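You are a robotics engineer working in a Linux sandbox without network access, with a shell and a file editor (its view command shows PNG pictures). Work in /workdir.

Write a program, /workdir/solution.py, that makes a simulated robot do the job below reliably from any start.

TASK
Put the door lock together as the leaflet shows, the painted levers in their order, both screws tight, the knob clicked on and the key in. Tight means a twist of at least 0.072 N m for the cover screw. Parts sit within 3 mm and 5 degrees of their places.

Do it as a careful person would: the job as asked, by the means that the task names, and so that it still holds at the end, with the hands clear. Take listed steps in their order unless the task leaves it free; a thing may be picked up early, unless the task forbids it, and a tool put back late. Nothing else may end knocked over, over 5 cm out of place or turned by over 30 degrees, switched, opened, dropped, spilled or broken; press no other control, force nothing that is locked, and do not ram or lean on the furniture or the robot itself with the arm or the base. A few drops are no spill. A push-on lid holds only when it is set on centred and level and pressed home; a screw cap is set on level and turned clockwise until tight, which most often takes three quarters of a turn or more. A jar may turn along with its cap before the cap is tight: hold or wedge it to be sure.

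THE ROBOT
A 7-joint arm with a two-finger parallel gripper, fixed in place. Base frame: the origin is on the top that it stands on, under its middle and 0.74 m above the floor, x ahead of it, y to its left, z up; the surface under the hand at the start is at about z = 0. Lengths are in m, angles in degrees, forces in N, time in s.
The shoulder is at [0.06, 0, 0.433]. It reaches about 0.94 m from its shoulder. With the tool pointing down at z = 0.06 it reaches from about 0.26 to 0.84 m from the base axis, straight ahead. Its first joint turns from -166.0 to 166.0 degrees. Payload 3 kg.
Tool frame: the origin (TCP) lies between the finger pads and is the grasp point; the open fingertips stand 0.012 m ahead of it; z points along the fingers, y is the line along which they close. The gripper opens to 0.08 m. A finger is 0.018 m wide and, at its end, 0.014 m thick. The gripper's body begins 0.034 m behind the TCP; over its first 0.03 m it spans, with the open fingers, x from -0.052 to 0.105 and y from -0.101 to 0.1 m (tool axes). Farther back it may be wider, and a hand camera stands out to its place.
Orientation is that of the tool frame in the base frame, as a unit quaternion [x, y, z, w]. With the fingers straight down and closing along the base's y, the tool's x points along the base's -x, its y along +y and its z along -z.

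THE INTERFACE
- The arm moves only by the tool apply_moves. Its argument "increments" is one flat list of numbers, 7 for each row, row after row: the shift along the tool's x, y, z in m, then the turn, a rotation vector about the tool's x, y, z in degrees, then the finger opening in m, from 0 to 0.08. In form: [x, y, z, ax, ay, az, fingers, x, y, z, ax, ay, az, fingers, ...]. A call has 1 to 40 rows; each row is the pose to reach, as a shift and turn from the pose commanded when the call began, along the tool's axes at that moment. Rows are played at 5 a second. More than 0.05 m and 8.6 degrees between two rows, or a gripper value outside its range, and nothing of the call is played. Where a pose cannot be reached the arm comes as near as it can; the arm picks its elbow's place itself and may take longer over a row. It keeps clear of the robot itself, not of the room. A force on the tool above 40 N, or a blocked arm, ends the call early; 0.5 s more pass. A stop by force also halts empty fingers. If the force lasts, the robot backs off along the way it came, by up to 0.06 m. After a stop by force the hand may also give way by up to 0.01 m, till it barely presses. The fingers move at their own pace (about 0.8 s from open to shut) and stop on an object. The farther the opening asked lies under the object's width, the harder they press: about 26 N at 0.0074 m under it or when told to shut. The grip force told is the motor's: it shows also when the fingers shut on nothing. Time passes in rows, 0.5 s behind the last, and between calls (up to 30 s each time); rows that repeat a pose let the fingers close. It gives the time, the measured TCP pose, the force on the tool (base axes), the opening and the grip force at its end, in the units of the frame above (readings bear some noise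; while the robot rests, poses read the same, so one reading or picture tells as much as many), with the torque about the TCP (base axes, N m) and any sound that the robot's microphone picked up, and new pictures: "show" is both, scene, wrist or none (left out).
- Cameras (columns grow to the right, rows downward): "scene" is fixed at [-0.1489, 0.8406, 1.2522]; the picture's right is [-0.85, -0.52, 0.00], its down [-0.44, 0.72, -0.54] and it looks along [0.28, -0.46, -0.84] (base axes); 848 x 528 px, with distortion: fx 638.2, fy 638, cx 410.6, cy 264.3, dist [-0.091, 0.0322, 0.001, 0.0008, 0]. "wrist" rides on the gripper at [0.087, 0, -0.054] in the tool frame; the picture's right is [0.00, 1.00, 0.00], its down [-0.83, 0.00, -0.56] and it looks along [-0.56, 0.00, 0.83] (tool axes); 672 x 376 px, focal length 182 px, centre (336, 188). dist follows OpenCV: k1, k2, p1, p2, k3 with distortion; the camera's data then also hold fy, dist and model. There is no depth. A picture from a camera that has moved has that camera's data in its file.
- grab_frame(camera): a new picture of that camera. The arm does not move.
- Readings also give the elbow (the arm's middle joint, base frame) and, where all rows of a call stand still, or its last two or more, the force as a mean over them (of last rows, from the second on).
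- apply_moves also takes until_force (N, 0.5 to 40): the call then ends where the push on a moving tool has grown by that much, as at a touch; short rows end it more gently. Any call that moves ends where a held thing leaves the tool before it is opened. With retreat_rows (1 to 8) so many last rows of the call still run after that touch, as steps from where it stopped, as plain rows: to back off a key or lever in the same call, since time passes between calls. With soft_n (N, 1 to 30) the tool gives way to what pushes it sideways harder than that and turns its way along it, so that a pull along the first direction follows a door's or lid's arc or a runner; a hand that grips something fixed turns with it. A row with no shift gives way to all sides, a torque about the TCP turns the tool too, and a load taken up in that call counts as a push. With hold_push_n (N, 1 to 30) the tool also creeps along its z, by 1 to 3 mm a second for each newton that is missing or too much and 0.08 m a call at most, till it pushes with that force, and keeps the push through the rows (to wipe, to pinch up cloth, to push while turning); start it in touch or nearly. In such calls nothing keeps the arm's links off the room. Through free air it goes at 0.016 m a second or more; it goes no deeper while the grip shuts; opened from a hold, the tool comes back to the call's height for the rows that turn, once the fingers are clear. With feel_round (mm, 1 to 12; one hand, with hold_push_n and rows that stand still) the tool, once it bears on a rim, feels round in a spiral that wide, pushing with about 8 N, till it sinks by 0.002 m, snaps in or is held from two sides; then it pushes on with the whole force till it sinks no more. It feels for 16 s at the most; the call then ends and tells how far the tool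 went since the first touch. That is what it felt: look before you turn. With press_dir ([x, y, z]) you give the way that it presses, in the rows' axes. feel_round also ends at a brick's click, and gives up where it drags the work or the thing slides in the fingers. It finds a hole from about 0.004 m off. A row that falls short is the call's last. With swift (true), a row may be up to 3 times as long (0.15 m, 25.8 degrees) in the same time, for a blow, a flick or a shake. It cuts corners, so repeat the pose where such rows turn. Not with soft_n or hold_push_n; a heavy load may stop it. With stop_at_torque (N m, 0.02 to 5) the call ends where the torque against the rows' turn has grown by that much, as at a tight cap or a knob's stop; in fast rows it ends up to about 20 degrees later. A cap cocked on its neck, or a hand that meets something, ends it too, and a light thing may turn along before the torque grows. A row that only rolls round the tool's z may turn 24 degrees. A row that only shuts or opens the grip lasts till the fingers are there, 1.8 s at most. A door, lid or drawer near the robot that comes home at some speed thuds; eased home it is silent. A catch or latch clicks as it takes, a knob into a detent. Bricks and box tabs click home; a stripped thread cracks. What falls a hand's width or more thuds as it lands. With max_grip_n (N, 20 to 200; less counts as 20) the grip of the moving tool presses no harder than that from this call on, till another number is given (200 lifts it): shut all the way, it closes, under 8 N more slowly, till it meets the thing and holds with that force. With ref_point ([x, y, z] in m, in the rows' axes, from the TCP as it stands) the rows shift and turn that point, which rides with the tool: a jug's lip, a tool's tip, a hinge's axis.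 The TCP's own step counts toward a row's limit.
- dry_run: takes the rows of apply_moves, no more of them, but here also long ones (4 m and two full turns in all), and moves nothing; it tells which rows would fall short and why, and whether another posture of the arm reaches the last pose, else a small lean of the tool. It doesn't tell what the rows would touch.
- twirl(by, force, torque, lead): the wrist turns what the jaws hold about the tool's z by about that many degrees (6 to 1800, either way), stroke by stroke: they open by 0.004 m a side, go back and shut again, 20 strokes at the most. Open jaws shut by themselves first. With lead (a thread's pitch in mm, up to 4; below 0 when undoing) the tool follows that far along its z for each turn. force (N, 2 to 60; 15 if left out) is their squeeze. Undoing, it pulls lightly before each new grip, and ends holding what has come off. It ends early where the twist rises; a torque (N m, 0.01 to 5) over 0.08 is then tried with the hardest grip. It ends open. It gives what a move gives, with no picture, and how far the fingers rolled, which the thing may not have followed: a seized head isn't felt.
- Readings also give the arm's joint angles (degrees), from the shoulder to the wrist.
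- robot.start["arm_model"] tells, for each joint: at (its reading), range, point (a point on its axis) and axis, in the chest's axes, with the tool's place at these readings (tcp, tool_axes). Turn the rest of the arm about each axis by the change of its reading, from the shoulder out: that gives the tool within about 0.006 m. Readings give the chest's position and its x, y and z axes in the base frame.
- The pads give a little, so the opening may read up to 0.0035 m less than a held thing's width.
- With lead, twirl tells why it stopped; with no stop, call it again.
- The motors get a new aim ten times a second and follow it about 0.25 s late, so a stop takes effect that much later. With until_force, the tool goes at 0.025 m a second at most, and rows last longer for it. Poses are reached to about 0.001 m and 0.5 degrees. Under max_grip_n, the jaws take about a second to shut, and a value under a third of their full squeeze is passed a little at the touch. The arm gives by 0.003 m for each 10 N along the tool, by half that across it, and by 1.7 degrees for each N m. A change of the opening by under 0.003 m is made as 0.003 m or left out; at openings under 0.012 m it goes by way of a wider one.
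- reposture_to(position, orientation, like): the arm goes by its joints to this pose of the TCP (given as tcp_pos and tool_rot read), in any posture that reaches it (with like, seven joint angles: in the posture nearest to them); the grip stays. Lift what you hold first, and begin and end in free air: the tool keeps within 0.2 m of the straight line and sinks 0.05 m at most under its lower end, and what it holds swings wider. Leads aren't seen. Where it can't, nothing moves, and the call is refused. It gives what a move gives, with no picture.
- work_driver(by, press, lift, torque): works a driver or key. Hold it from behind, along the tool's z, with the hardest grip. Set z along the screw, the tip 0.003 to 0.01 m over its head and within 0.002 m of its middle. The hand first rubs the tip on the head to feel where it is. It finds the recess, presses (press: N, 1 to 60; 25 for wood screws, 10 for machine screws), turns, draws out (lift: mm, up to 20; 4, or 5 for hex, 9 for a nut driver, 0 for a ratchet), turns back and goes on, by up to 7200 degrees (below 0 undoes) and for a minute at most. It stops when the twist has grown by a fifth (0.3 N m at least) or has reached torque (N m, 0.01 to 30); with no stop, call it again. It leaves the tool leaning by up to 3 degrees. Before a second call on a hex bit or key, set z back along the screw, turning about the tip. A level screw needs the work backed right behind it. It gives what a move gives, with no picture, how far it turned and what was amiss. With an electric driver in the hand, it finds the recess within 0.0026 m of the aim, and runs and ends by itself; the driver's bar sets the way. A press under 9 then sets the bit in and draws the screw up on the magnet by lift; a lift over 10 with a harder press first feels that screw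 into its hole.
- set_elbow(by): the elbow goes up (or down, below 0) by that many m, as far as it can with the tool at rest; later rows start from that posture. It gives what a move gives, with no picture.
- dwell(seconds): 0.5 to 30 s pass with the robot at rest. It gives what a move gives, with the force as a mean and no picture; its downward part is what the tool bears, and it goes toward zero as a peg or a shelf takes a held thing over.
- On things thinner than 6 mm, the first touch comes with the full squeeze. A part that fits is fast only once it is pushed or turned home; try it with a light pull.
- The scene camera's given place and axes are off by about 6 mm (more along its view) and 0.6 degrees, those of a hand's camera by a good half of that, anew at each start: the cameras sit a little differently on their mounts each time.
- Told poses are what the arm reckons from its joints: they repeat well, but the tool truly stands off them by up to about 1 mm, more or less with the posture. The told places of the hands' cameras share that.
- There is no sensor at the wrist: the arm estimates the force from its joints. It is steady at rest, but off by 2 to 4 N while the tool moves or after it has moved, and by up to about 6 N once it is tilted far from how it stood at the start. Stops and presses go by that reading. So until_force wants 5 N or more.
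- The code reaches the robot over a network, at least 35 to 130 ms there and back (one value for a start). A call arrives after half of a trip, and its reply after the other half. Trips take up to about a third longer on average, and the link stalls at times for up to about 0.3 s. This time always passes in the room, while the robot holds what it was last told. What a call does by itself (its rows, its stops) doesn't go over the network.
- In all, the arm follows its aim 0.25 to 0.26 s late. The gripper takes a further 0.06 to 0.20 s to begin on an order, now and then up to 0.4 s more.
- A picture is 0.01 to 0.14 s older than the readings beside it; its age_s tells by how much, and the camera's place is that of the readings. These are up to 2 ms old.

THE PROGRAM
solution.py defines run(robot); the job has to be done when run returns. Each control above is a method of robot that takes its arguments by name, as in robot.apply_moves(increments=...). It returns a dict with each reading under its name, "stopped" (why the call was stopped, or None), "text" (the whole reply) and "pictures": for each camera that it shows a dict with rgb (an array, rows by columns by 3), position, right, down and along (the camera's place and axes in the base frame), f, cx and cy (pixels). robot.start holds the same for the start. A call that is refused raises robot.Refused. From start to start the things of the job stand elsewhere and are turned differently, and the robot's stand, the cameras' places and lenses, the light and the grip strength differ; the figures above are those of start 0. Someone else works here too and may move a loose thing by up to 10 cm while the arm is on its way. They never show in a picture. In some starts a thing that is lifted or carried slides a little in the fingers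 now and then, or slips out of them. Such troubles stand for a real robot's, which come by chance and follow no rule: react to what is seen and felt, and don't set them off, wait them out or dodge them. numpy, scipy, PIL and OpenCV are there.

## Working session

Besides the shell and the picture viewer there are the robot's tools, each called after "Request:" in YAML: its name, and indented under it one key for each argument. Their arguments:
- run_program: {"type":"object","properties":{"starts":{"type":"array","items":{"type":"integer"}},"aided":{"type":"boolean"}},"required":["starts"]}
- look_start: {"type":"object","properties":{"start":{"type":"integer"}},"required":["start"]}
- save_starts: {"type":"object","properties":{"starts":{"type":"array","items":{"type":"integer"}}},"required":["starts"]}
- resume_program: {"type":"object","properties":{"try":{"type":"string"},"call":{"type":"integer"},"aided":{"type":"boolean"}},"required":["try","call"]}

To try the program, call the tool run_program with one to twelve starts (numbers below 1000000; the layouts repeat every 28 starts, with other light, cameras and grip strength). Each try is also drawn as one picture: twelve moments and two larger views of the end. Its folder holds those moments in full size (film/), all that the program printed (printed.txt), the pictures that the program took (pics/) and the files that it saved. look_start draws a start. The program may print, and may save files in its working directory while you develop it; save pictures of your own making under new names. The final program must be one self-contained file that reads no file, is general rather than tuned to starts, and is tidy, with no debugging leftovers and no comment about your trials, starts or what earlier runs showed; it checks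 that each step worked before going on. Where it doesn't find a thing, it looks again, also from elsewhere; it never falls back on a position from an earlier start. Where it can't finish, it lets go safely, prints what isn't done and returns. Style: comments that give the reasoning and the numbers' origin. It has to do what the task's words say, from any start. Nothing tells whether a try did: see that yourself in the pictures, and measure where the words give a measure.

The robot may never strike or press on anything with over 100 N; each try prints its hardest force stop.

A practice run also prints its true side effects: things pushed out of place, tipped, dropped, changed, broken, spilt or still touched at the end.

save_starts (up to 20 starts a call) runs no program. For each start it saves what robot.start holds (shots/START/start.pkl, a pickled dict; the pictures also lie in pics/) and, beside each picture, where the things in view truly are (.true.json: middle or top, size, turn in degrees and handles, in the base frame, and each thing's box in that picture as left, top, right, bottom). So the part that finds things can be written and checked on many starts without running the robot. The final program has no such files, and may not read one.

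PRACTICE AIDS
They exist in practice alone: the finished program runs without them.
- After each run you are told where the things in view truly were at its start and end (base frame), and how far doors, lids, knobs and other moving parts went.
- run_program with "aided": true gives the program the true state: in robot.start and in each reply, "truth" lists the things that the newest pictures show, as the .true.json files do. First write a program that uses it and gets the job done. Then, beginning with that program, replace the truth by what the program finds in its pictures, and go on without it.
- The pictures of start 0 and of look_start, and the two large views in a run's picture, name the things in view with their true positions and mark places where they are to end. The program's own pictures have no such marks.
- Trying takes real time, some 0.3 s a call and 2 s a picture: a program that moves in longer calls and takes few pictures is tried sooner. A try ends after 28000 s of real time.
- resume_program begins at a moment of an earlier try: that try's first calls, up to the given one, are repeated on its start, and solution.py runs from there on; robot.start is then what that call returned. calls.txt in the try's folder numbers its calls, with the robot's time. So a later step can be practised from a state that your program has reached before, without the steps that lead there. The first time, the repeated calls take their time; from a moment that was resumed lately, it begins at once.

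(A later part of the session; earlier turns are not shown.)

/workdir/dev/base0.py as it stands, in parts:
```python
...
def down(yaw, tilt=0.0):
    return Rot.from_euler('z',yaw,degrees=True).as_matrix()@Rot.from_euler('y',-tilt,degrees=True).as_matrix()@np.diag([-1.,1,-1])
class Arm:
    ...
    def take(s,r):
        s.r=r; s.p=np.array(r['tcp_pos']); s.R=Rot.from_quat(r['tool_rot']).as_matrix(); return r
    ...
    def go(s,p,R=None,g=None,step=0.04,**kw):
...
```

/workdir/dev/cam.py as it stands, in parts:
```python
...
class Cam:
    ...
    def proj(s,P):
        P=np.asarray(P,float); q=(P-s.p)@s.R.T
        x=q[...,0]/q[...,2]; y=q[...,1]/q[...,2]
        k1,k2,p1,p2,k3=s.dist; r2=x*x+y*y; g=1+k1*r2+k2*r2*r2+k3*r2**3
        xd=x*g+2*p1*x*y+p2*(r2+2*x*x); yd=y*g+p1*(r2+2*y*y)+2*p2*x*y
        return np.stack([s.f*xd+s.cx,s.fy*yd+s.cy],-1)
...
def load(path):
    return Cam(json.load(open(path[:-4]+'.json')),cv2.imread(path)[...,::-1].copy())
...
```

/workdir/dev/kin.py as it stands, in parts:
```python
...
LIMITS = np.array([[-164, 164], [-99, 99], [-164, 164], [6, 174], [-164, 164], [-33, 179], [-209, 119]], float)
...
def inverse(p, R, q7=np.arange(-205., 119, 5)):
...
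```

```bash
cd /workdir; cat dev/base0.py dev/kin.py - > solution.py <<'EOF'
def run(robot):
    a=Arm(robot)
    np.set_printoptions(precision=2,suppress=True,linewidth=150)
    c=robot.start['pictures']['scene']
    log=[]
    def rep(p,R):
        q=inverse(np.array(p),R)
        if not len(q): print('no ik'); return
        cur=np.array(a.r['joint angles'])
        m=np.minimum(q-LIMITS[:,0],LIMITS[:,1]-q).min(1)
        for qq in q[np.argsort(np.abs(q-cur).sum(1)-5*np.minimum(m,20))][:30:6]:
          try:
            r=a.take(robot.reposture_to(position=list(p),orientation=list(Rot.from_matrix(R).as_quat()),like=list(qq)))
            return r
          except robot.Refused as e: print('refused',e)
    P=c['position']+0.45*c['along']-0.10*c['down']; print(P)
    z=c['down']
    a.go([0.4,0.2,0.45],down(0))
    for y in (c['right'],c['along'],-c['along']):
        R=Rot.from_matrix(np.stack([np.cross(y,z),y,z],1)).as_matrix()
        r=rep(P+0.06*z,R)
        if r:
            r=a.go(a.p,a.R,show='both'); log.append(r)
            r=a.go(a.p,a.R,g=0.02,show='none'); r=a.go(a.p,a.R,g=0.02,show='both'); log.append(r)
            a.go(a.p,a.R,g=0.08)
    pickle.dump(log,open('log.pkl','wb'))
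    rep([0.35,0.0,0.3],down(0))
    rep([0.35,0.0,0.1],down(0))
    p0=a.p.copy(); R0=a.R.copy()
    tot=np.zeros(3)
    def mv(d,n=1):
        nonlocal tot
        tot=tot+d
        r=a.take(robot.apply_moves(increments=[*[float(x)/1000 for x in d],0,0,0,0.08]*n))
        print(d,'err',1000*R0.T@(a.p-[0.35,0,0.1])-tot,Rot.from_matrix(down(0).T@a.R).as_rotvec(degrees=True),r['ft_force'])
    for d in [[0,0,0]]*3+[[0.2,0,0]]*6+[[0,0.2,0]]*6+[[0,0,.5]]*5+[[0,0,5]]*4+[[0,0,-20],[0,0,20],[0,0,-20],[0,0,20],[0,0,0],[0,0,0]]: mv(np.array(d))
EOF
```

```text
(no output)
```

Request:
run_program:
  starts: [18]
  aided: true

```text
start 18: the program ran to its end; ended at 59 s after 48 calls; force stops 0; side effects: none; picture: runs/006_start18/film.png
truly, at the start (base frame, m): deadbolt middle [0.0, 0.368, 0.027], turned -126.0 degrees; red-painted lock lever middle [0.042, 0.387, 0.016], turned -7.0 degrees; blue-painted lock lever middle [0.022, 0.231, 0.016], turned -7.0 degrees; yellow-painted lock lever middle [0.047, 0.43, 0.016], turned -14.0 degrees; green-painted lock lever middle [0.031, 0.335, 0.029], turned -7.0 degrees; orange-painted lock lever middle [0.028, 0.282, 0.016], turned -7.0 degrees; latch bolt middle [0.038, 0.491, 0.012], turned 146.0 degrees; lock cover middle [0.609, 0.125, 0.007], turned -33.0 degrees; bolt keep middle [0.799, 0.191, 0.012], turned 25.0 degrees; follower middle [0.31, 0.449, 0.011], turned 19.0 degrees; latch spring middle [0.29, 0.369, 0.007], turned -169.0 degrees; snib middle [0.283, 0.282, 0.01], turned 98.0 degrees; square spindle middle [0.696, 0.307, 0.033], turned -4.0 degrees; door key middle [0.741, 0.307, 0.042], turned -4.0 degrees; knob rose middle [0.379, 0.061, 0.005], turned 66.0 degrees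; cover screw middle [0.567, 0.122, 0.021], turned 54.0 degrees
truly, at the end (base frame, m): deadbolt middle [0.0, 0.368, 0.027], turned -126.0 degrees; red-painted lock lever middle [0.042, 0.387, 0.016], turned -7.0 degrees; blue-painted lock lever middle [0.022, 0.231, 0.016], turned -7.0 degrees; yellow-painted lock lever middle [0.047, 0.43, 0.016], turned -14.0 degrees; green-painted lock lever middle [0.031, 0.335, 0.029], turned -7.0 degrees; orange-painted lock lever middle [0.028, 0.282, 0.016], turned -7.0 degrees; latch bolt middle [0.038, 0.491, 0.012], turned 146.0 degrees; lock cover middle [0.609, 0.125, 0.007], turned -33.0 degrees; bolt keep middle [0.799, 0.191, 0.012], turned 25.0 degrees; follower middle [0.31, 0.449, 0.011], turned 19.0 degrees; latch spring middle [0.29, 0.369, 0.007], turned -169.0 degrees; snib middle [0.283, 0.282, 0.01], turned 98.0 degrees; square spindle middle [0.696, 0.307, 0.033], turned -4.0 degrees; door key middle [0.741, 0.307, 0.042], turned -4.0 degrees; knob rose middle [0.379, 0.061, 0.005], turned 66.0 degrees; cover screw middle [0.567, 0.122, 0.021], turned 54.0 degrees
[0.79 0.13 0.46] None ang 0.44 [-1.2, -0.1, -2.1] [70.2, 42.0, -69.0, 100.7, 35.1, 26.5, 99.9] 25.1
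go [0.79 0.13 0.46] -> [0.79 0.13 0.46] None ang 0.0 [-1.2, -0.1, -2.1] [70.2, 42.0, -69.0, 100.7, 35.1, 26.5, 99.9] 26.0
go [0.79 0.13 0.46] -> [0.79 0.13 0.46] None ang 0.0 [-1.2, -0.1, -2.1] [70.2, 42.0, -68.9, 100.7, 35.1, 26.5, 99.9] 27.4
[0 0 0] err [0.1 0.2 0.2] [ 0.23 -0.11  0.11] [0.2, -0.4, 1.1]
[0 0 0] err [0.1 0.2 0.2] [ 0.23 -0.11  0.11] [0.2, -0.5, 1.1]
[0 0 0] err [0.1 0.2 0.2] [ 0.23 -0.11  0.11] [0.2, -0.5, 1.1]
[0.2 0.  0. ] err [-0.1  0.2  0.2] [ 0.23 -0.11  0.11] [0.2, -0.4, 1.1]
[0.2 0.  0. ] err [-0.3  0.2  0.2] [ 0.23 -0.11  0.11] [0.2, -0.5, 1.2]
[0.2 0.  0. ] err [-0.5  0.2  0.2] [ 0.23 -0.11  0.11] [0.2, -0.4, 1.2]
[0.2 0.  0. ] err [0.2  0.5  0.09] [ 0.23 -0.11  0.11] [0.3, -0.2, 0.9]
[0.2 0.  0. ] err [0.   0.5  0.09] [ 0.23 -0.11  0.11] [0.3, -0.2, 0.9]
[0.2 0.  0. ] err [-0.2   0.5   0.09] [ 0.23 -0.11  0.11] [0.3, -0.3, 0.9]
[0.  0.2 0. ] err [-0.2   0.3   0.09] [ 0.23 -0.11  0.11] [0.3, -0.3, 0.9]
[0.  0.2 0. ] err [-0.2   0.1   0.09] [ 0.23 -0.11  0.11] [0.3, -0.3, 0.9]
[0.  0.2 0. ] err [-0.2  -0.1   0.09] [ 0.23 -0.11  0.11] [0.3, -0.2, 1.0]
[0.  0.2 0. ] err [-0.2  -0.3   0.09] [ 0.23 -0.11  0.11] [0.3, -0.2, 0.9]
[0.  0.2 0. ] err [-0.5   0.4   0.29] [ 0.23 -0.11  0.11] [-0.1, -0.5, 0.4]
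[0.  0.2 0. ] err [-0.5   0.2   0.29] [ 0.23 -0.11  0.11] [0.0, -0.5, 0.5]
[0.  0.  0.5] err [-0.5   0.2  -0.21] [ 0.23 -0.11  0.11] [0.0, -0.4, 0.4]
[0.  0.  0.5] err [-0.19  0.2   0.09] [ 0.23 -0.11  0.11] [-0.3, -0.5, 0.6]
[0.  0.  0.5] err [-0.19  0.3  -0.41] [ 0.23 -0.11  0.11] [-0.2, -0.5, 0.6]
[0.  0.  0.5] err [-0.39  0.31  0.29] [ 0.23 -0.11  0.11] [-0.1, -0.5, 0.6]
[0.  0.  0.5] err [-0.39  0.41 -0.31] [ 0.23 -0.11  0.11] [-0.2, -0.6, 0.7]
[0 0 5] err [-0.56  0.23  0.59] [ 0.23 -0.11  0.11] [0.0, -0.4, 0.5]
[0 0 5] err [-0.34  0.65  0.49] [ 0.23 -0.11  0.11] [0.2, -0.2, 0.6]
[0 0 5] err [-0.13  0.27  0.29] [ 0.23 -0.11  0.11] [-0.3, -0.1, 0.5]
[0 0 5] err [-0.1   0.59  0.79] [ 0.23 -0.11  0.11] [0.3, -0.3, 0.9]
[  0   0 -20] err [-0.09  0.01  0.19] [ 0.23 -0.11  0.11] [0.3, -0.3, -1.4]
[ 0  0 20] err [0.09 0.19 0.09] [ 0.23 -0.11  0.11] [0.5, -0.6, 0.3]
[  0   0 -20] err [-0.09  0.01 -0.11] [ 0.23 -0.11  0.  ] [0.1, -0.9, -1.3]
[ 0  0 20] err [0.09 0.19 0.09] [ 0.23 -0.11  0.11] [0.7, 0.6, 0.6]
[0 0 0] err [ 0.09  0.19 -0.01] [ 0.23 -0.11  0.11] [0.9, 0.6, 0.6]
[0 0 0] err [ 0.09  0.19 -0.01] [ 0.23 -0.11  0.11] [1.0, 0.5, 0.6]
```

```bash
cd /workdir; cut -c1-300 runs/006_start18/printed.txt | head -24; ls runs/006_start18/pics
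```

```text
[0.75 0.14 0.51]
go [0.4  0.2  0.45] -> [0.4  0.2  0.45] None ang 0.32 [0.7, 1.5, -0.7] [52.0, -29.6, -19.7, 143.6, -10.3, 65.0, 39.1] 2.4
go [0.79 0.13 0.46] -> [0.79 0.13 0.46] None ang 0.0 [-1.9, -0.3, -1.2] [47.0, 23.6, -39.9, 102.6, -13.4, 22.2, 41.2] 6.3
go [0.79 0.13 0.46] -> [0.79 0.13 0.46] None ang 0.0 [-1.9, -0.4, -1.2] [47.0, 23.6, -39.9, 102.6, -13.4, 22.2, 41.2] 7.8
go [0.79 0.13 0.46] -> [0.79 0.13 0.46] None ang 0.0 [-1.8, -0.3, -1.2] [47.0, 23.6, -39.9, 102.6, -13.4, 22.2, 41.2] 8.6
go [0.79 0.13 0.46] -> [0.79 0.13 0.46] None ang 0.0 [-1.8, -0.3, -1.3] [47.0, 23.6, -39.9, 102.6, -13.4, 22.2, 41.2] 10.0
go [0.79 0.13 0.46] -> [0.79 0.13 0.46] None ang 0.0 [0.1, -0.3, -1.8] [47.2, 23.7, -40.1, 102.6, -12.7, 22.0, -49.4] 14.6
go [0.79 0.13 0.46] -> [0.79 0.13 0.46] None ang 0.0 [0.1, -0.4, -1.8] [47.2, 23.7, -40.1, 102.6, -12.7, 22.0, -49.4] 16.0
go [0.79 0.13 0.46] -> [0.79 0.13 0.46] None ang 0.0 [0.1, -0.4, -1.7] [47.2, 23.7, -40.1, 102.6, -12.7, 22.0, -49.4] 16.8
go [0.79 0.13 0.46] -> [0.79 0.13 0.46] None ang 0.0 [0.2, -0.3, -1.7] [47.2, 23.7, -40.1, 102.6, -12.7, 22.0, -49.4] 18.5
go [0.79 0.13 0.46] -> [0.79 0.13 0.46] None ang 0.16 [-1.3, 0.2, -1.7] [70.0, 41.7, -68.7, 100.8, 35.2, 26.3, 99.4] 23.7
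go [0.79 0.13 0.46] -> [0.79 0.13 0.46] None ang 0.44 [-1.2, -0.1, -2.1] [70.2, 42.0, -69.0, 100.7, 35.1, 26.5, 99.9] 25.1
go [0.79 0.13 0.46] -> [0.79 0.13 0.46] None ang 0.0 [-1.2, -0.1, -2.1] [70.2, 42.0, -69.0, 100.7, 35.1, 26.5, 99.9] 26.0
go [0.79 0.13 0.46] -> [0.79 0.13 0.46] None ang 0.0 [-1.2, -0.1, -2.1] [70.2, 42.0, -68.9, 100.7, 35.1, 26.5, 99.9] 27.4
[0 0 0] err [0.1 0.2 0.2] [ 0.23 -0.11  0.11] [0.2, -0.4, 1.1]
[0 0 0] err [0.1 0.2 0.2] [ 0.23 -0.11  0.11] [0.2, -0.5, 1.1]
[0 0 0] err [0.1 0.2 0.2] [ 0.23 -0.11  0.11] [0.2, -0.5, 1.1]
[0.2 0.  0. ] err [-0.1  0.2  0.2] [ 0.23 -0.11  0.11] [0.2, -0.4, 1.1]
[0.2 0.  0. ] err [-0.3  0.2  0.2] [ 0.23 -0.11  0.11] [0.2, -0.5, 1.2]
[0.2 0.  0. ] err [-0.5  0.2  0.2] [ 0.23 -0.11  0.11] [0.2, -0.4, 1.2]
[0.2 0.  0. ] err [0.2  0.5  0.09] [ 0.23 -0.11  0.11] [0.3, -0.2, 0.9]
[0.2 0.  0. ] err [0.   0.5  0.09] [ 0.23 -0.11  0.11] [0.3, -0.2, 0.9]
[0.2 0.  0. ] err [-0.2   0.5   0.09] [ 0.23 -0.11  0.11] [0.3, -0.3, 0.9]
[0.  0.2 0. ] err [-0.2   0.3   0.09] [ 0.23 -0.11  0.11] [0.3, -0.3, 0.9]
000_scene.json
000_scene.png
000_wrist.json
000_wrist.png
004_scene.json
004_scene.png
004_wrist.json
004_wrist.png
006_scene.json
006_scene.png
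006_wrist.json
006_wrist.png
010_scene.json
010_scene.png
010_wrist.json
010_wrist.png
012_scene.json
012_scene.png
012_wrist.json
012_wrist.png
016_scene.json
016_scene.png
016_wrist.json
016_wrist.png
018_scene.json
018_scene.png
018_wrist.json
018_wrist.png
```

```bash
cd /workdir/dev; python3 -c "
from cam import *
from scipy.spatial.transform import Rotation as Rot
L=pickle.load(open('../runs/006_start18/log.pkl','rb'))
out=[]
for k,ax in ((0,1),(1,1),(2,0),(5,0)):
    r=L[k]; c=Cam(r['pictures']['scene']); R=Rot.from_quat(r['tool_rot']).as_matrix(); p=np.array(r['tcp_pos'])
    print(R.T@(c.p-p), r['gripper_width'])
    a,b=np.meshgrid(np.arange(-150,150,1/3)/1000,np.arange(-200,30,1/3)/1000)
    uv=c.proj(p+a[...,None]*R[:,ax]+b[...,None]*R[:,2]).astype(np.float32)
    im=cv2.remap(c.rgb,uv[...,0],uv[...,1],cv2.INTER_CUBIC)[...,::-1].copy()
    for x in range(-140,150,20):
        cv2.putText(im,str(x),((x+150)*3-10,685),0,.4,(0,255,255))
        for z in range(-200,30,20):
            cv2.circle(im,((x+150)*3,(z+200)*3),1,(0,0,255),-1); cv2.putText(im,str(z),(0,(z+200)*3),0,.4,(0,255,255))
    out.append(im)
cv2.imwrite('../v/a.png',np.vstack([np.hstack(out[:2]),np.hstack(out[2:])]))
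"
```

```text
[-4.50374125e-01  2.60156667e-04  3.92736566e-02] 0.08
[-4.50466059e-01  1.91387306e-04  3.93562330e-02] 0.0201
[ 0.00129944 -0.45019753  0.03918228] 0.08
[2.84778469e-04 4.49727085e-01 3.87931485e-02] 0.0201
```

View /workdir/v/a.png

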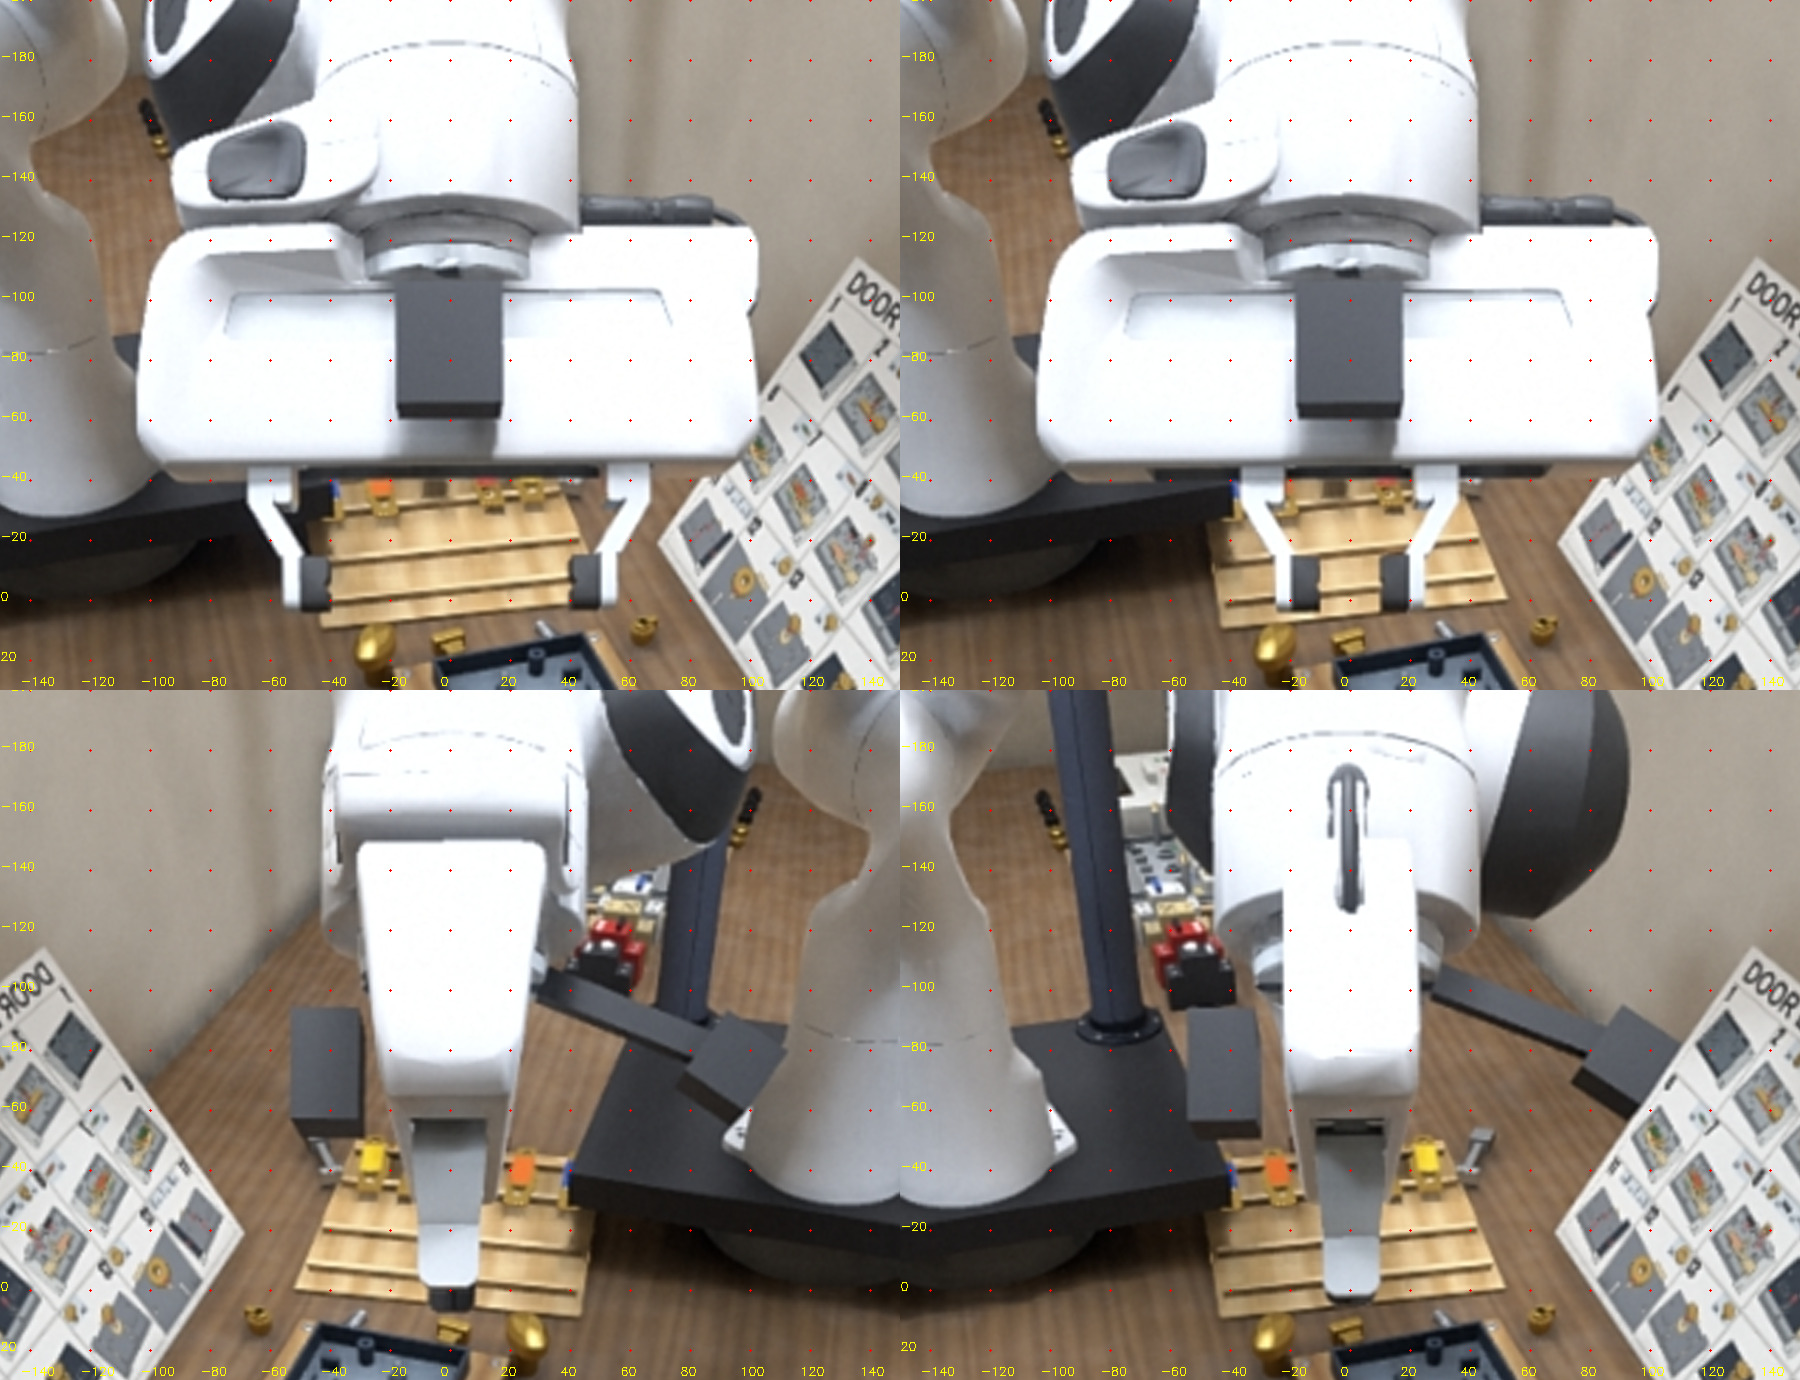

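```bash
cd /workdir; mkdir -p src; cat > src/a_geometry.py <<'EOF'
import itertools

import cv2
import numpy as np
from scipy import ndimage
from scipy.spatial.transform import Rotation

MM = 1e-3
X, Y, Z = np.eye(3)


# ----------------------------------------------------------------------------
# Poses (4 x 4 matrices; metres and degrees)
# ----------------------------------------------------------------------------

def rot(axis, degrees):
    """Rotation(s) about the x, y or z axis (0, 1, 2)."""
    a = np.radians(np.asarray(degrees, float))
    i, j = (axis + 1) % 3, (axis + 2) % 3
    R = np.zeros(a.shape + (3, 3))
    R[..., axis, axis] = 1
    R[..., i, i] = R[..., j, j] = np.cos(a)
    R[..., j, i] = np.sin(a)
    R[..., i, j] = -np.sin(a)
    return R


def turn(vector):
    """Rotation(s) from rotation vectors in degrees."""
    return Rotation.from_rotvec(vector, degrees=True).as_matrix()


def turn_of(R):
    """Rotation vector(s) in degrees."""
    return Rotation.from_matrix(R[..., :3, :3]).as_rotvec(degrees=True)


def pose(position=(0, 0, 0), R=np.eye(3)):
    position = np.asarray(position, float)
    T = np.zeros(np.broadcast_shapes(position.shape[:-1], R.shape[:-2]) + (4, 4))
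    T[..., :3, :3], T[..., :3, 3], T[..., 3, 3] = R, position, 1
    return T


def at(x=0, y=0, z=0, yaw=0):
    """A level pose given in millimetres."""
    return pose(np.array([x, y, z]) * MM, rot(2, yaw))


def inv(T):
    return np.linalg.inv(T)


def carry(T, points):
    """Points (n x 3) carried by one pose or a stack of poses."""
    return points @ np.swapaxes(T[..., :3, :3], -1, -2) + T[..., None, :3, 3]


def spot(T, point):
    """One point carried by a pose."""
    return T[..., :3, :3] @ point + T[..., :3, 3]


def length(v):
    return np.sqrt(np.einsum('...i,...i->...', v, v))


def unit(v):
    return v / np.maximum(length(v), 1e-12)[..., None]


def wrap(degrees, period=360):
    return (degrees + period / 2) % period - period / 2


def yaw_of(T):
    return np.degrees(np.arctan2(T[..., 1, 0], T[..., 0, 0]))


def tilt_of(T):
    return np.degrees(np.arccos(np.clip(T[..., 2, 2], -1, 1)))


def between(A, B, fractions):
    """Poses on the straight way from A to B."""
    f = np.asarray(fractions, float)[:, None]
    D = inv(A) @ B
    return A @ pose(f * D[:3, 3], turn(f * turn_of(D)))


def grid(*axes):
    """Every combination of the given values, one per row."""
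    return np.stack(np.meshgrid(*axes, indexing='ij'), -1).reshape(-1, len(axes)).astype(float)


def block(T, low, high):
    """An obstacle: the box between two corners (mm) in frame T, as (pose, half sizes)."""
    low, high = np.array(low) * MM, np.array(high) * MM
    return T @ pose((low + high) / 2), (high - low) / 2


def gap(points, radii, blocks):
    """Least distance between spheres (... x n x 3) and blocks; negative where they overlap."""
    best = np.full(points.shape[:-2], 1.0)
    flat = points.reshape(-1, 3).astype(np.float32)
    low, high = flat.min(0), flat.max(0)
    for T, half in blocks:
        reach = np.abs(T[:3, :3]) @ half + 0.1
        if (T[:3, 3] + reach < low).any() or (T[:3, 3] - reach > high).any():
            continue
        R = T[:3, :3].T.astype(np.float32)
        d = np.abs(R @ flat.T - (R @ T[:3, 3:]).astype(np.float32)) - half[:, None].astype(np.float32)
        outside = np.maximum(d, 0)
        d = np.sqrt((outside * outside).sum(0)) + np.minimum(d.max(0), 0)
        best = np.minimum(best, (d.reshape(points.shape[:-1]) - radii).min(-1))
    return best
EOF
cat > src/b_kinematics.py <<'EOF'
# ----------------------------------------------------------------------------
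# The arm's kinematics and outline
# ----------------------------------------------------------------------------

# Link lengths and joint ranges as robot.start["arm_model"] gives them, written
# for the posture in which all readings are zero (the arm points straight up).
SHOULDER = np.array([0.06, 0.0, 0.433])
UPPER_ARM = np.array([0.0825, 0.0, 0.316])
FOREARM = np.array([-0.0825, 0.0, 0.384])
WRIST_TO_TCP = np.array([-0.088, 0.0, 0.207])
RANGES = np.array([[-164, 164], [-99, 99], [-164, 164], [6, 174], [-164, 164], [-33, 120], [-209, 119]], float)
FINGERS_DOWN = np.diag([-1.0, 1.0, -1.0])
FINGERTIP = 12 * MM

# The robot's own stand: its plate (which overhangs the bench), the foot under
# it, the base, and the column of the first joint.
STAND = [block(np.eye(4), *corners) for corners in (
    ((-200, -200, 70), (160, 200, 100)), ((-130, -130, 0), (130, 130, 70)),
    ((-100, -98, 100), (135, 98, 240)), ((-5, -65, 240), (125, 65, 500)),
    ((-200, -200, 100), (-110, 200, 1500)))]


def links(q):
    """Frames of the upper arm, the forearm, the wrist and the tool for joint angles (... x 7)."""
    q = np.asarray(q, float)
    R3 = rot(2, q[..., 0]) @ rot(1, q[..., 1]) @ rot(2, q[..., 2])
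    R4 = R3 @ rot(1, q[..., 3])
    R5 = R4 @ rot(2, q[..., 4])
    R6 = R5 @ rot(1, q[..., 5])
    wrist = SHOULDER + R3 @ UPPER_ARM + R4 @ FOREARM
    return (pose(SHOULDER, R3), pose(wrist, R5), pose(wrist, R6),
            pose(wrist + R6 @ WRIST_TO_TCP, R6 @ rot(2, q[..., 6])))


def tool_pose(q):
    return links(q)[3]


def slack(q):
    """Degrees left to the nearest end of a joint's range."""
    return np.minimum(q - RANGES[:, 0], RANGES[:, 1] - q).min(-1)


def postures(T, step=8.0):
    """All postures that reach a tool pose, in closed form for a series of last joint angles."""
    q7 = np.arange(RANGES[6, 0] + 4, RANGES[6, 1], step)
    R6 = T[:3, :3] @ rot(2, -q7)
    reach = T[:3, 3] - R6 @ WRIST_TO_TCP - SHOULDER
    a, b = length(UPPER_ARM), length(FOREARM)
    found = []
    with np.errstate(invalid='ignore', divide='ignore'):
        bend = np.arccos((length(reach) ** 2 - a * a - b * b) / (2 * a * b))
        q4 = np.degrees(bend + np.arctan2(*UPPER_ARM[::2]) - np.arctan2(*FOREARM[::2]))
        u = rot(1, -q4) @ UPPER_ARM + FOREARM
        w = np.einsum('nji,nj->ni', R6, reach)
        roll = np.degrees(np.arcsin(-w[:, 1] / u[:, 0]))
        for q5 in (roll, wrap(180 - roll)):
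            q6 = wrap(np.degrees(np.arctan2(u[:, 0] * np.cos(np.radians(q5)), u[:, 2]) - np.arctan2(w[:, 0], w[:, 2])))
            M = R6 @ rot(1, -q6) @ rot(2, -q5) @ rot(1, -q4)
            for s in (1, -1):
                q1 = np.degrees(np.arctan2(s * M[:, 1, 2], s * M[:, 0, 2]))
                q3 = np.degrees(np.arctan2(s * M[:, 2, 1], -s * M[:, 2, 0]))
                found.append(np.stack([q1, s * tilt_of(M), q3, q4, q5, q6, q7], 1))
    q = np.concatenate(found)
    return q[slack(q) > 0]


def follow(q, path):
    """Postures (steps x n x 7) along tool poses, by the least joint motion, as the controller moves."""
    q, out = np.array(q, float), []
    for T in path:
        for _ in range(2):
            upper, fore, wrist, tool = links(q)
            axes = np.stack([np.broadcast_to(Z, (len(q), 3)), rot(2, q[:, 0]) @ Y, upper[:, :3, 2], upper[:, :3, 1],
                             fore[:, :3, 2], fore[:, :3, 1], tool[:, :3, 2]], 1)
            pivots = np.stack([upper[:, :3, 3]] * 3 + [spot(upper, UPPER_ARM)] + [wrist[:, :3, 3]] * 2
                              + [tool[:, :3, 3]], 1)
            J = np.concatenate([np.cross(axes, tool[:, None, :3, 3] - pivots), axes], 2)
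            error = np.c_[T[:3, 3] - tool[:, :3, 3], np.radians(turn_of(T @ inv(tool)))]
            q = q + np.degrees(J @ np.linalg.solve(np.swapaxes(J, 1, 2) @ J + 1e-5 * np.eye(6), error[..., None]))[..., 0]
        out.append(q)
    return np.array(out)


def spheres(*groups):
    """Spheres (x, y, z, radius) from groups of coordinates in mm."""
    return np.concatenate([grid(*(np.atleast_1d(v) for v in group)) for group in groups]) * MM


# The links and the hand as spheres, sized from pictures of the robot.
LINK_SPHERES = (
    spheres((0, 0, [130, 220], 62), (82, [-50, 50], 316, 62)),
    spheres((0, 0, [-290, -220], 60), (0, -40, -170, 50), (0, -85, [-120, -60], 42), (0, -75, 0, 54)),
    spheres((0, 0, 0, 56), (-88, 0, [-40, 5, 50], 48)))
PALM_SPHERES = spheres(
    ([-12, 12], np.linspace(-92, 92, 14), -42, 8), (0, np.linspace(-82, 82, 7), [-62, -104], 24),
    (0, [-66, 66], -130, 30), (95, [-8, 8], -66, 21), (40, 0, -90, 12), (62, 0, -80, 12),
    (-41, [-7, 7], [-52, -72], 13))


def finger_spheres(opening):
    one = spheres(([-5.5, 0, 5.5], [4, 10.5], [8, 0], 4), ([-5, 5], 13, -11, 6), ([-5, 5], 19, -22, 7))
    one[:, 1] += opening / 2
    return np.concatenate([one, one * [1, -1, 1, 1]])


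def hand_spheres(opening):
    return np.concatenate([PALM_SPHERES, finger_spheres(opening)])


def clearance(q, hand, blocks):
    """Least distance of the arm and the hand's spheres to the blocks, the stand and the shoulder."""
    groups = LINK_SPHERES + (hand,)
    points = np.concatenate([carry(T, s[:, :3]) for T, s in zip(links(q), groups)], -2)
    radii = np.concatenate([s[:, 3] for s in groups])
    n = len(LINK_SPHERES[0])
    least = np.minimum(gap(points, radii, blocks), gap(points[..., 2:, :], radii[2:], STAND))
    for side, drop in ((-0.065, 0), (0.065, 0), (-0.04, 0.09), (0.04, 0.09)):
        bulge = SHOULDER + rot(2, q[..., 0]) @ np.array([0, side, -drop])
        least = np.minimum(least, (length(points[..., n:, :] - bulge[..., None, :]) - radii[n:]).min(-1) - 0.06)
    return least


def plan_route(start, goal, hand, blocks, margin, rng):
    """Postures between which the joints can run straight with the margin kept (a two-tree random search).

    Near either end, which may itself be closer to something, the margin grows with the tool's way.
    """
    ends = np.array([start, goal])
    end_room = clearance(ends, hand, blocks) - 1.5 * MM
    end_points = tool_pose(ends)[:, :3, 3]

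    def free_share(a, b):
        """How much of the way from a to b is free."""
        f = np.linspace(0, 1, int(np.abs((b - a) * [1, 1, 0.7, 0.7, 0.4, 0.4, 0.25]).sum() / 2.5) + 3)
        q = a + f[:, None] * (b - a)
        away = length(tool_pose(q)[:, None, :3, 3] - end_points)
        hit = clearance(q, hand, blocks) < np.minimum(margin, (end_room + 0.15 * away).min(1))
        return f[max(hit.argmax() - 2, 0)] if hit.any() else 1.0

    if free_share(start, goal) == 1:
        return [start, goal]
    trees = [[[start]], [[goal]]]
    for attempt in range(300):
        grown, other = trees[attempt % 2], trees[1 - attempt % 2]
        # Samples lean back and open the elbow, which lifts the hand over the bench.
        sample = start + rng.uniform(-0.1, 1.1) * (goal - start) + rng.normal(0, 6 + attempt / 3, 7)
        sample[1] *= rng.uniform(0, 1)
        sample[3] -= rng.uniform(0, 30)
        sample = np.clip(sample, RANGES[:, 0] + 6, RANGES[:, 1] - 6)
        branch = min(grown, key=lambda way: length(way[-1] - sample))
        share = free_share(branch[-1], sample)
        if share == 0:
            continue
        branch = branch + [branch[-1] + share * (sample - branch[-1])]
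        grown.append(branch)
        meeting = min(other, key=lambda way: length(way[-1] - branch[-1]))
        if free_share(branch[-1], meeting[-1]) == 1:
            way = (branch + meeting[::-1])[::1 if attempt % 2 == 0 else -1]
            route, i = [way[0]], 0
            while i < len(way) - 1:
                i = next(j for j in range(len(way) - 1, i, -1) if j == i + 1 or free_share(way[i], way[j]) == 1)
                route.append(way[i])
            return route
    return None
EOF
cat > dev/collect_main.py <<'EOF'
import pickle, sys, time
sys.path.insert(0,'/workdir/dev')
from cam import Cam
MOUNT=pose([0.087,0,-0.054],np.array([[0,1,0],[-0.827,0,-0.562],[-0.562,0,0.827]]).T)
MOUNT[:3,:3]=Rotation.from_matrix(MOUNT[:3,:3]).as_matrix()
def run(robot):
    rng=np.random.default_rng(0)
    import os
    S=int(os.getcwd().split('start')[-1])
    sc=Cam(robot.start['pictures']['scene'])
    cfg={14:([(452,162),(557,259)],(608,325),{'case':(447,240),'knob':(272,255),'driver':(608,325)},['latch bolt','follower','lock cover','bolt keep','door key']),
         18:([(485,203),(559,312)],(607,365),{},['knob rose','lock cover','snib']),
         19:([(243,319),(343,199)],(371,175),{},['deadbolt','red-painted lock lever','green-painted lock lever']),
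         16:([(281,319),(412,211)],(457,180),{},['snib','knob rose']),
         23:([(395,185),(498,274)],(575,335),{'screw':(552,446)},['bolt keep','lock cover','door key']),
         0:([(249,307),(355,190)],(385,160),{'case':(385,252)},['latch spring','orange-painted lock lever','latch bolt']),
         }[S%28]
    a,b=sc.hit(cfg[0]); d=a-b; L=pose((a+b)/2,rot(2,np.degrees(np.arctan2(d[1],d[0]))-90))
    blocks=[block(np.eye(4),(-2000,-2000,-100),(2000,2000,0)),block(L,(240,-2000,0),(400,2000,2000)),block(L@pose(R=rot(1,34)),(-5,-220,-10),(100,220,320))]
    blocks.append(block(pose(sc.hit(cfg[1]),L[:3,:3]),(-50,-110,0),(50,110,200)))
    T={t['name']:t for t in robot.start['truth']}
    for t in T.values():
        h=np.array(t['size'])*500; blocks.append(block(pose([*t['centre'][:2],0],rot(2,t['yaw'])),(-h[0],-h[1],0),(h[0],h[1],t['foot_top_z'][1]*1000)))
    targets=[(n,np.array(T[n]['centre']),max(T[n]['size'])) for n in cfg[3]]
    for n,uv in cfg[2].items():
        p=sc.hit(uv,0.015 if n=='case' else 0)
        if n=='case': blocks.append(block(pose(p,L[:3,:3]),(-100,-120,-15),(100,120,25)))
        if n=='knob': blocks.append(block(pose(p),(-30,-30,0),(30,30,50))); p[2]=0.024
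        if n=='driver': p[2]=0.11
        targets.append((n,p,{'case':.16,'driver':.3}.get(n,0.03)))
    q=np.array(robot.start['joint angles']); hand=hand_spheres(0.08); log=[]
    for name,p,size in targets:
        dist=0.085+0.25*size
        views=[(0,0),(0,90),(0,180)]+[(35,az) for az in range(0,360,60)]+[(55,az) for az in (30,120,210,300)]
        for el,az in views:
            az=az+(T[name]['yaw'] if name in T else yaw_of(L))
            best=None
            for extra in (0,.015,.03,.06):
              for off in (20,0,-12) if el else (32,20):
                for spin in (0,) if el else (0,):
                    C=pose(p,rot(2,az)@rot(1,-el)@rot(2,spin))@pose([0,0,dist+extra],rot(1,-off)@np.array([[0,1,0],[1,0,0],[0,0,-1.]]))
                    G=C@inv(MOUNT); Q=postures(G); Q=Q[slack(Q)>3]
                    if len(Q): Q=Q[clearance(Q,hand,blocks)>0.012]
                    if len(Q):
                        c=np.abs(Q-q).sum(1)+np.abs(Q[:,2])+extra*1e4; k=c.argmin()
                        if best is None or c[k]<best[0]: best=(c[k],Q[k])
              if best: break
            if best is None: print(name,el,az,'no view'); continue
            t=time.time(); route=plan_route(q,best[1],hand,blocks,0.025,rng)
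            if route is None: print('no route'); continue
            t=time.time()-t
            try:
              for a,b in zip(route,route[1:]):
                n=int(np.abs(b-a).max()/60)+1
                for k in range(1,n+1):
                    qq=a+(b-a)*k/n; G=tool_pose(qq)
                    r=robot.reposture_to(position=G[:3,3].tolist(),orientation=Rotation.from_matrix(G[:3,:3]).as_quat().tolist(),like=qq.tolist())
                    q=np.array(r['joint angles'])
                    if np.abs(q-qq).max()>8 or r['stopped']: print('dev',qq.round(),q,r['stopped'])
            except robot.Refused as e: print('refused',q,qq.round(),G[:3,3].round(3),clearance(qq,hand,[]),e); continue
            f=robot.grab_frame(camera='wrist')
            log.append((name,el,az,r,f['pictures']['wrist'],f['truth']))
            if t>1: print('plan',t,len(route))
    pickle.dump(log,open('log.pkl','wb')); print(len(log))
EOF
cat src/a_geometry.py src/b_kinematics.py dev/collect_main.py > solution.py
```

```text
(no output)
```

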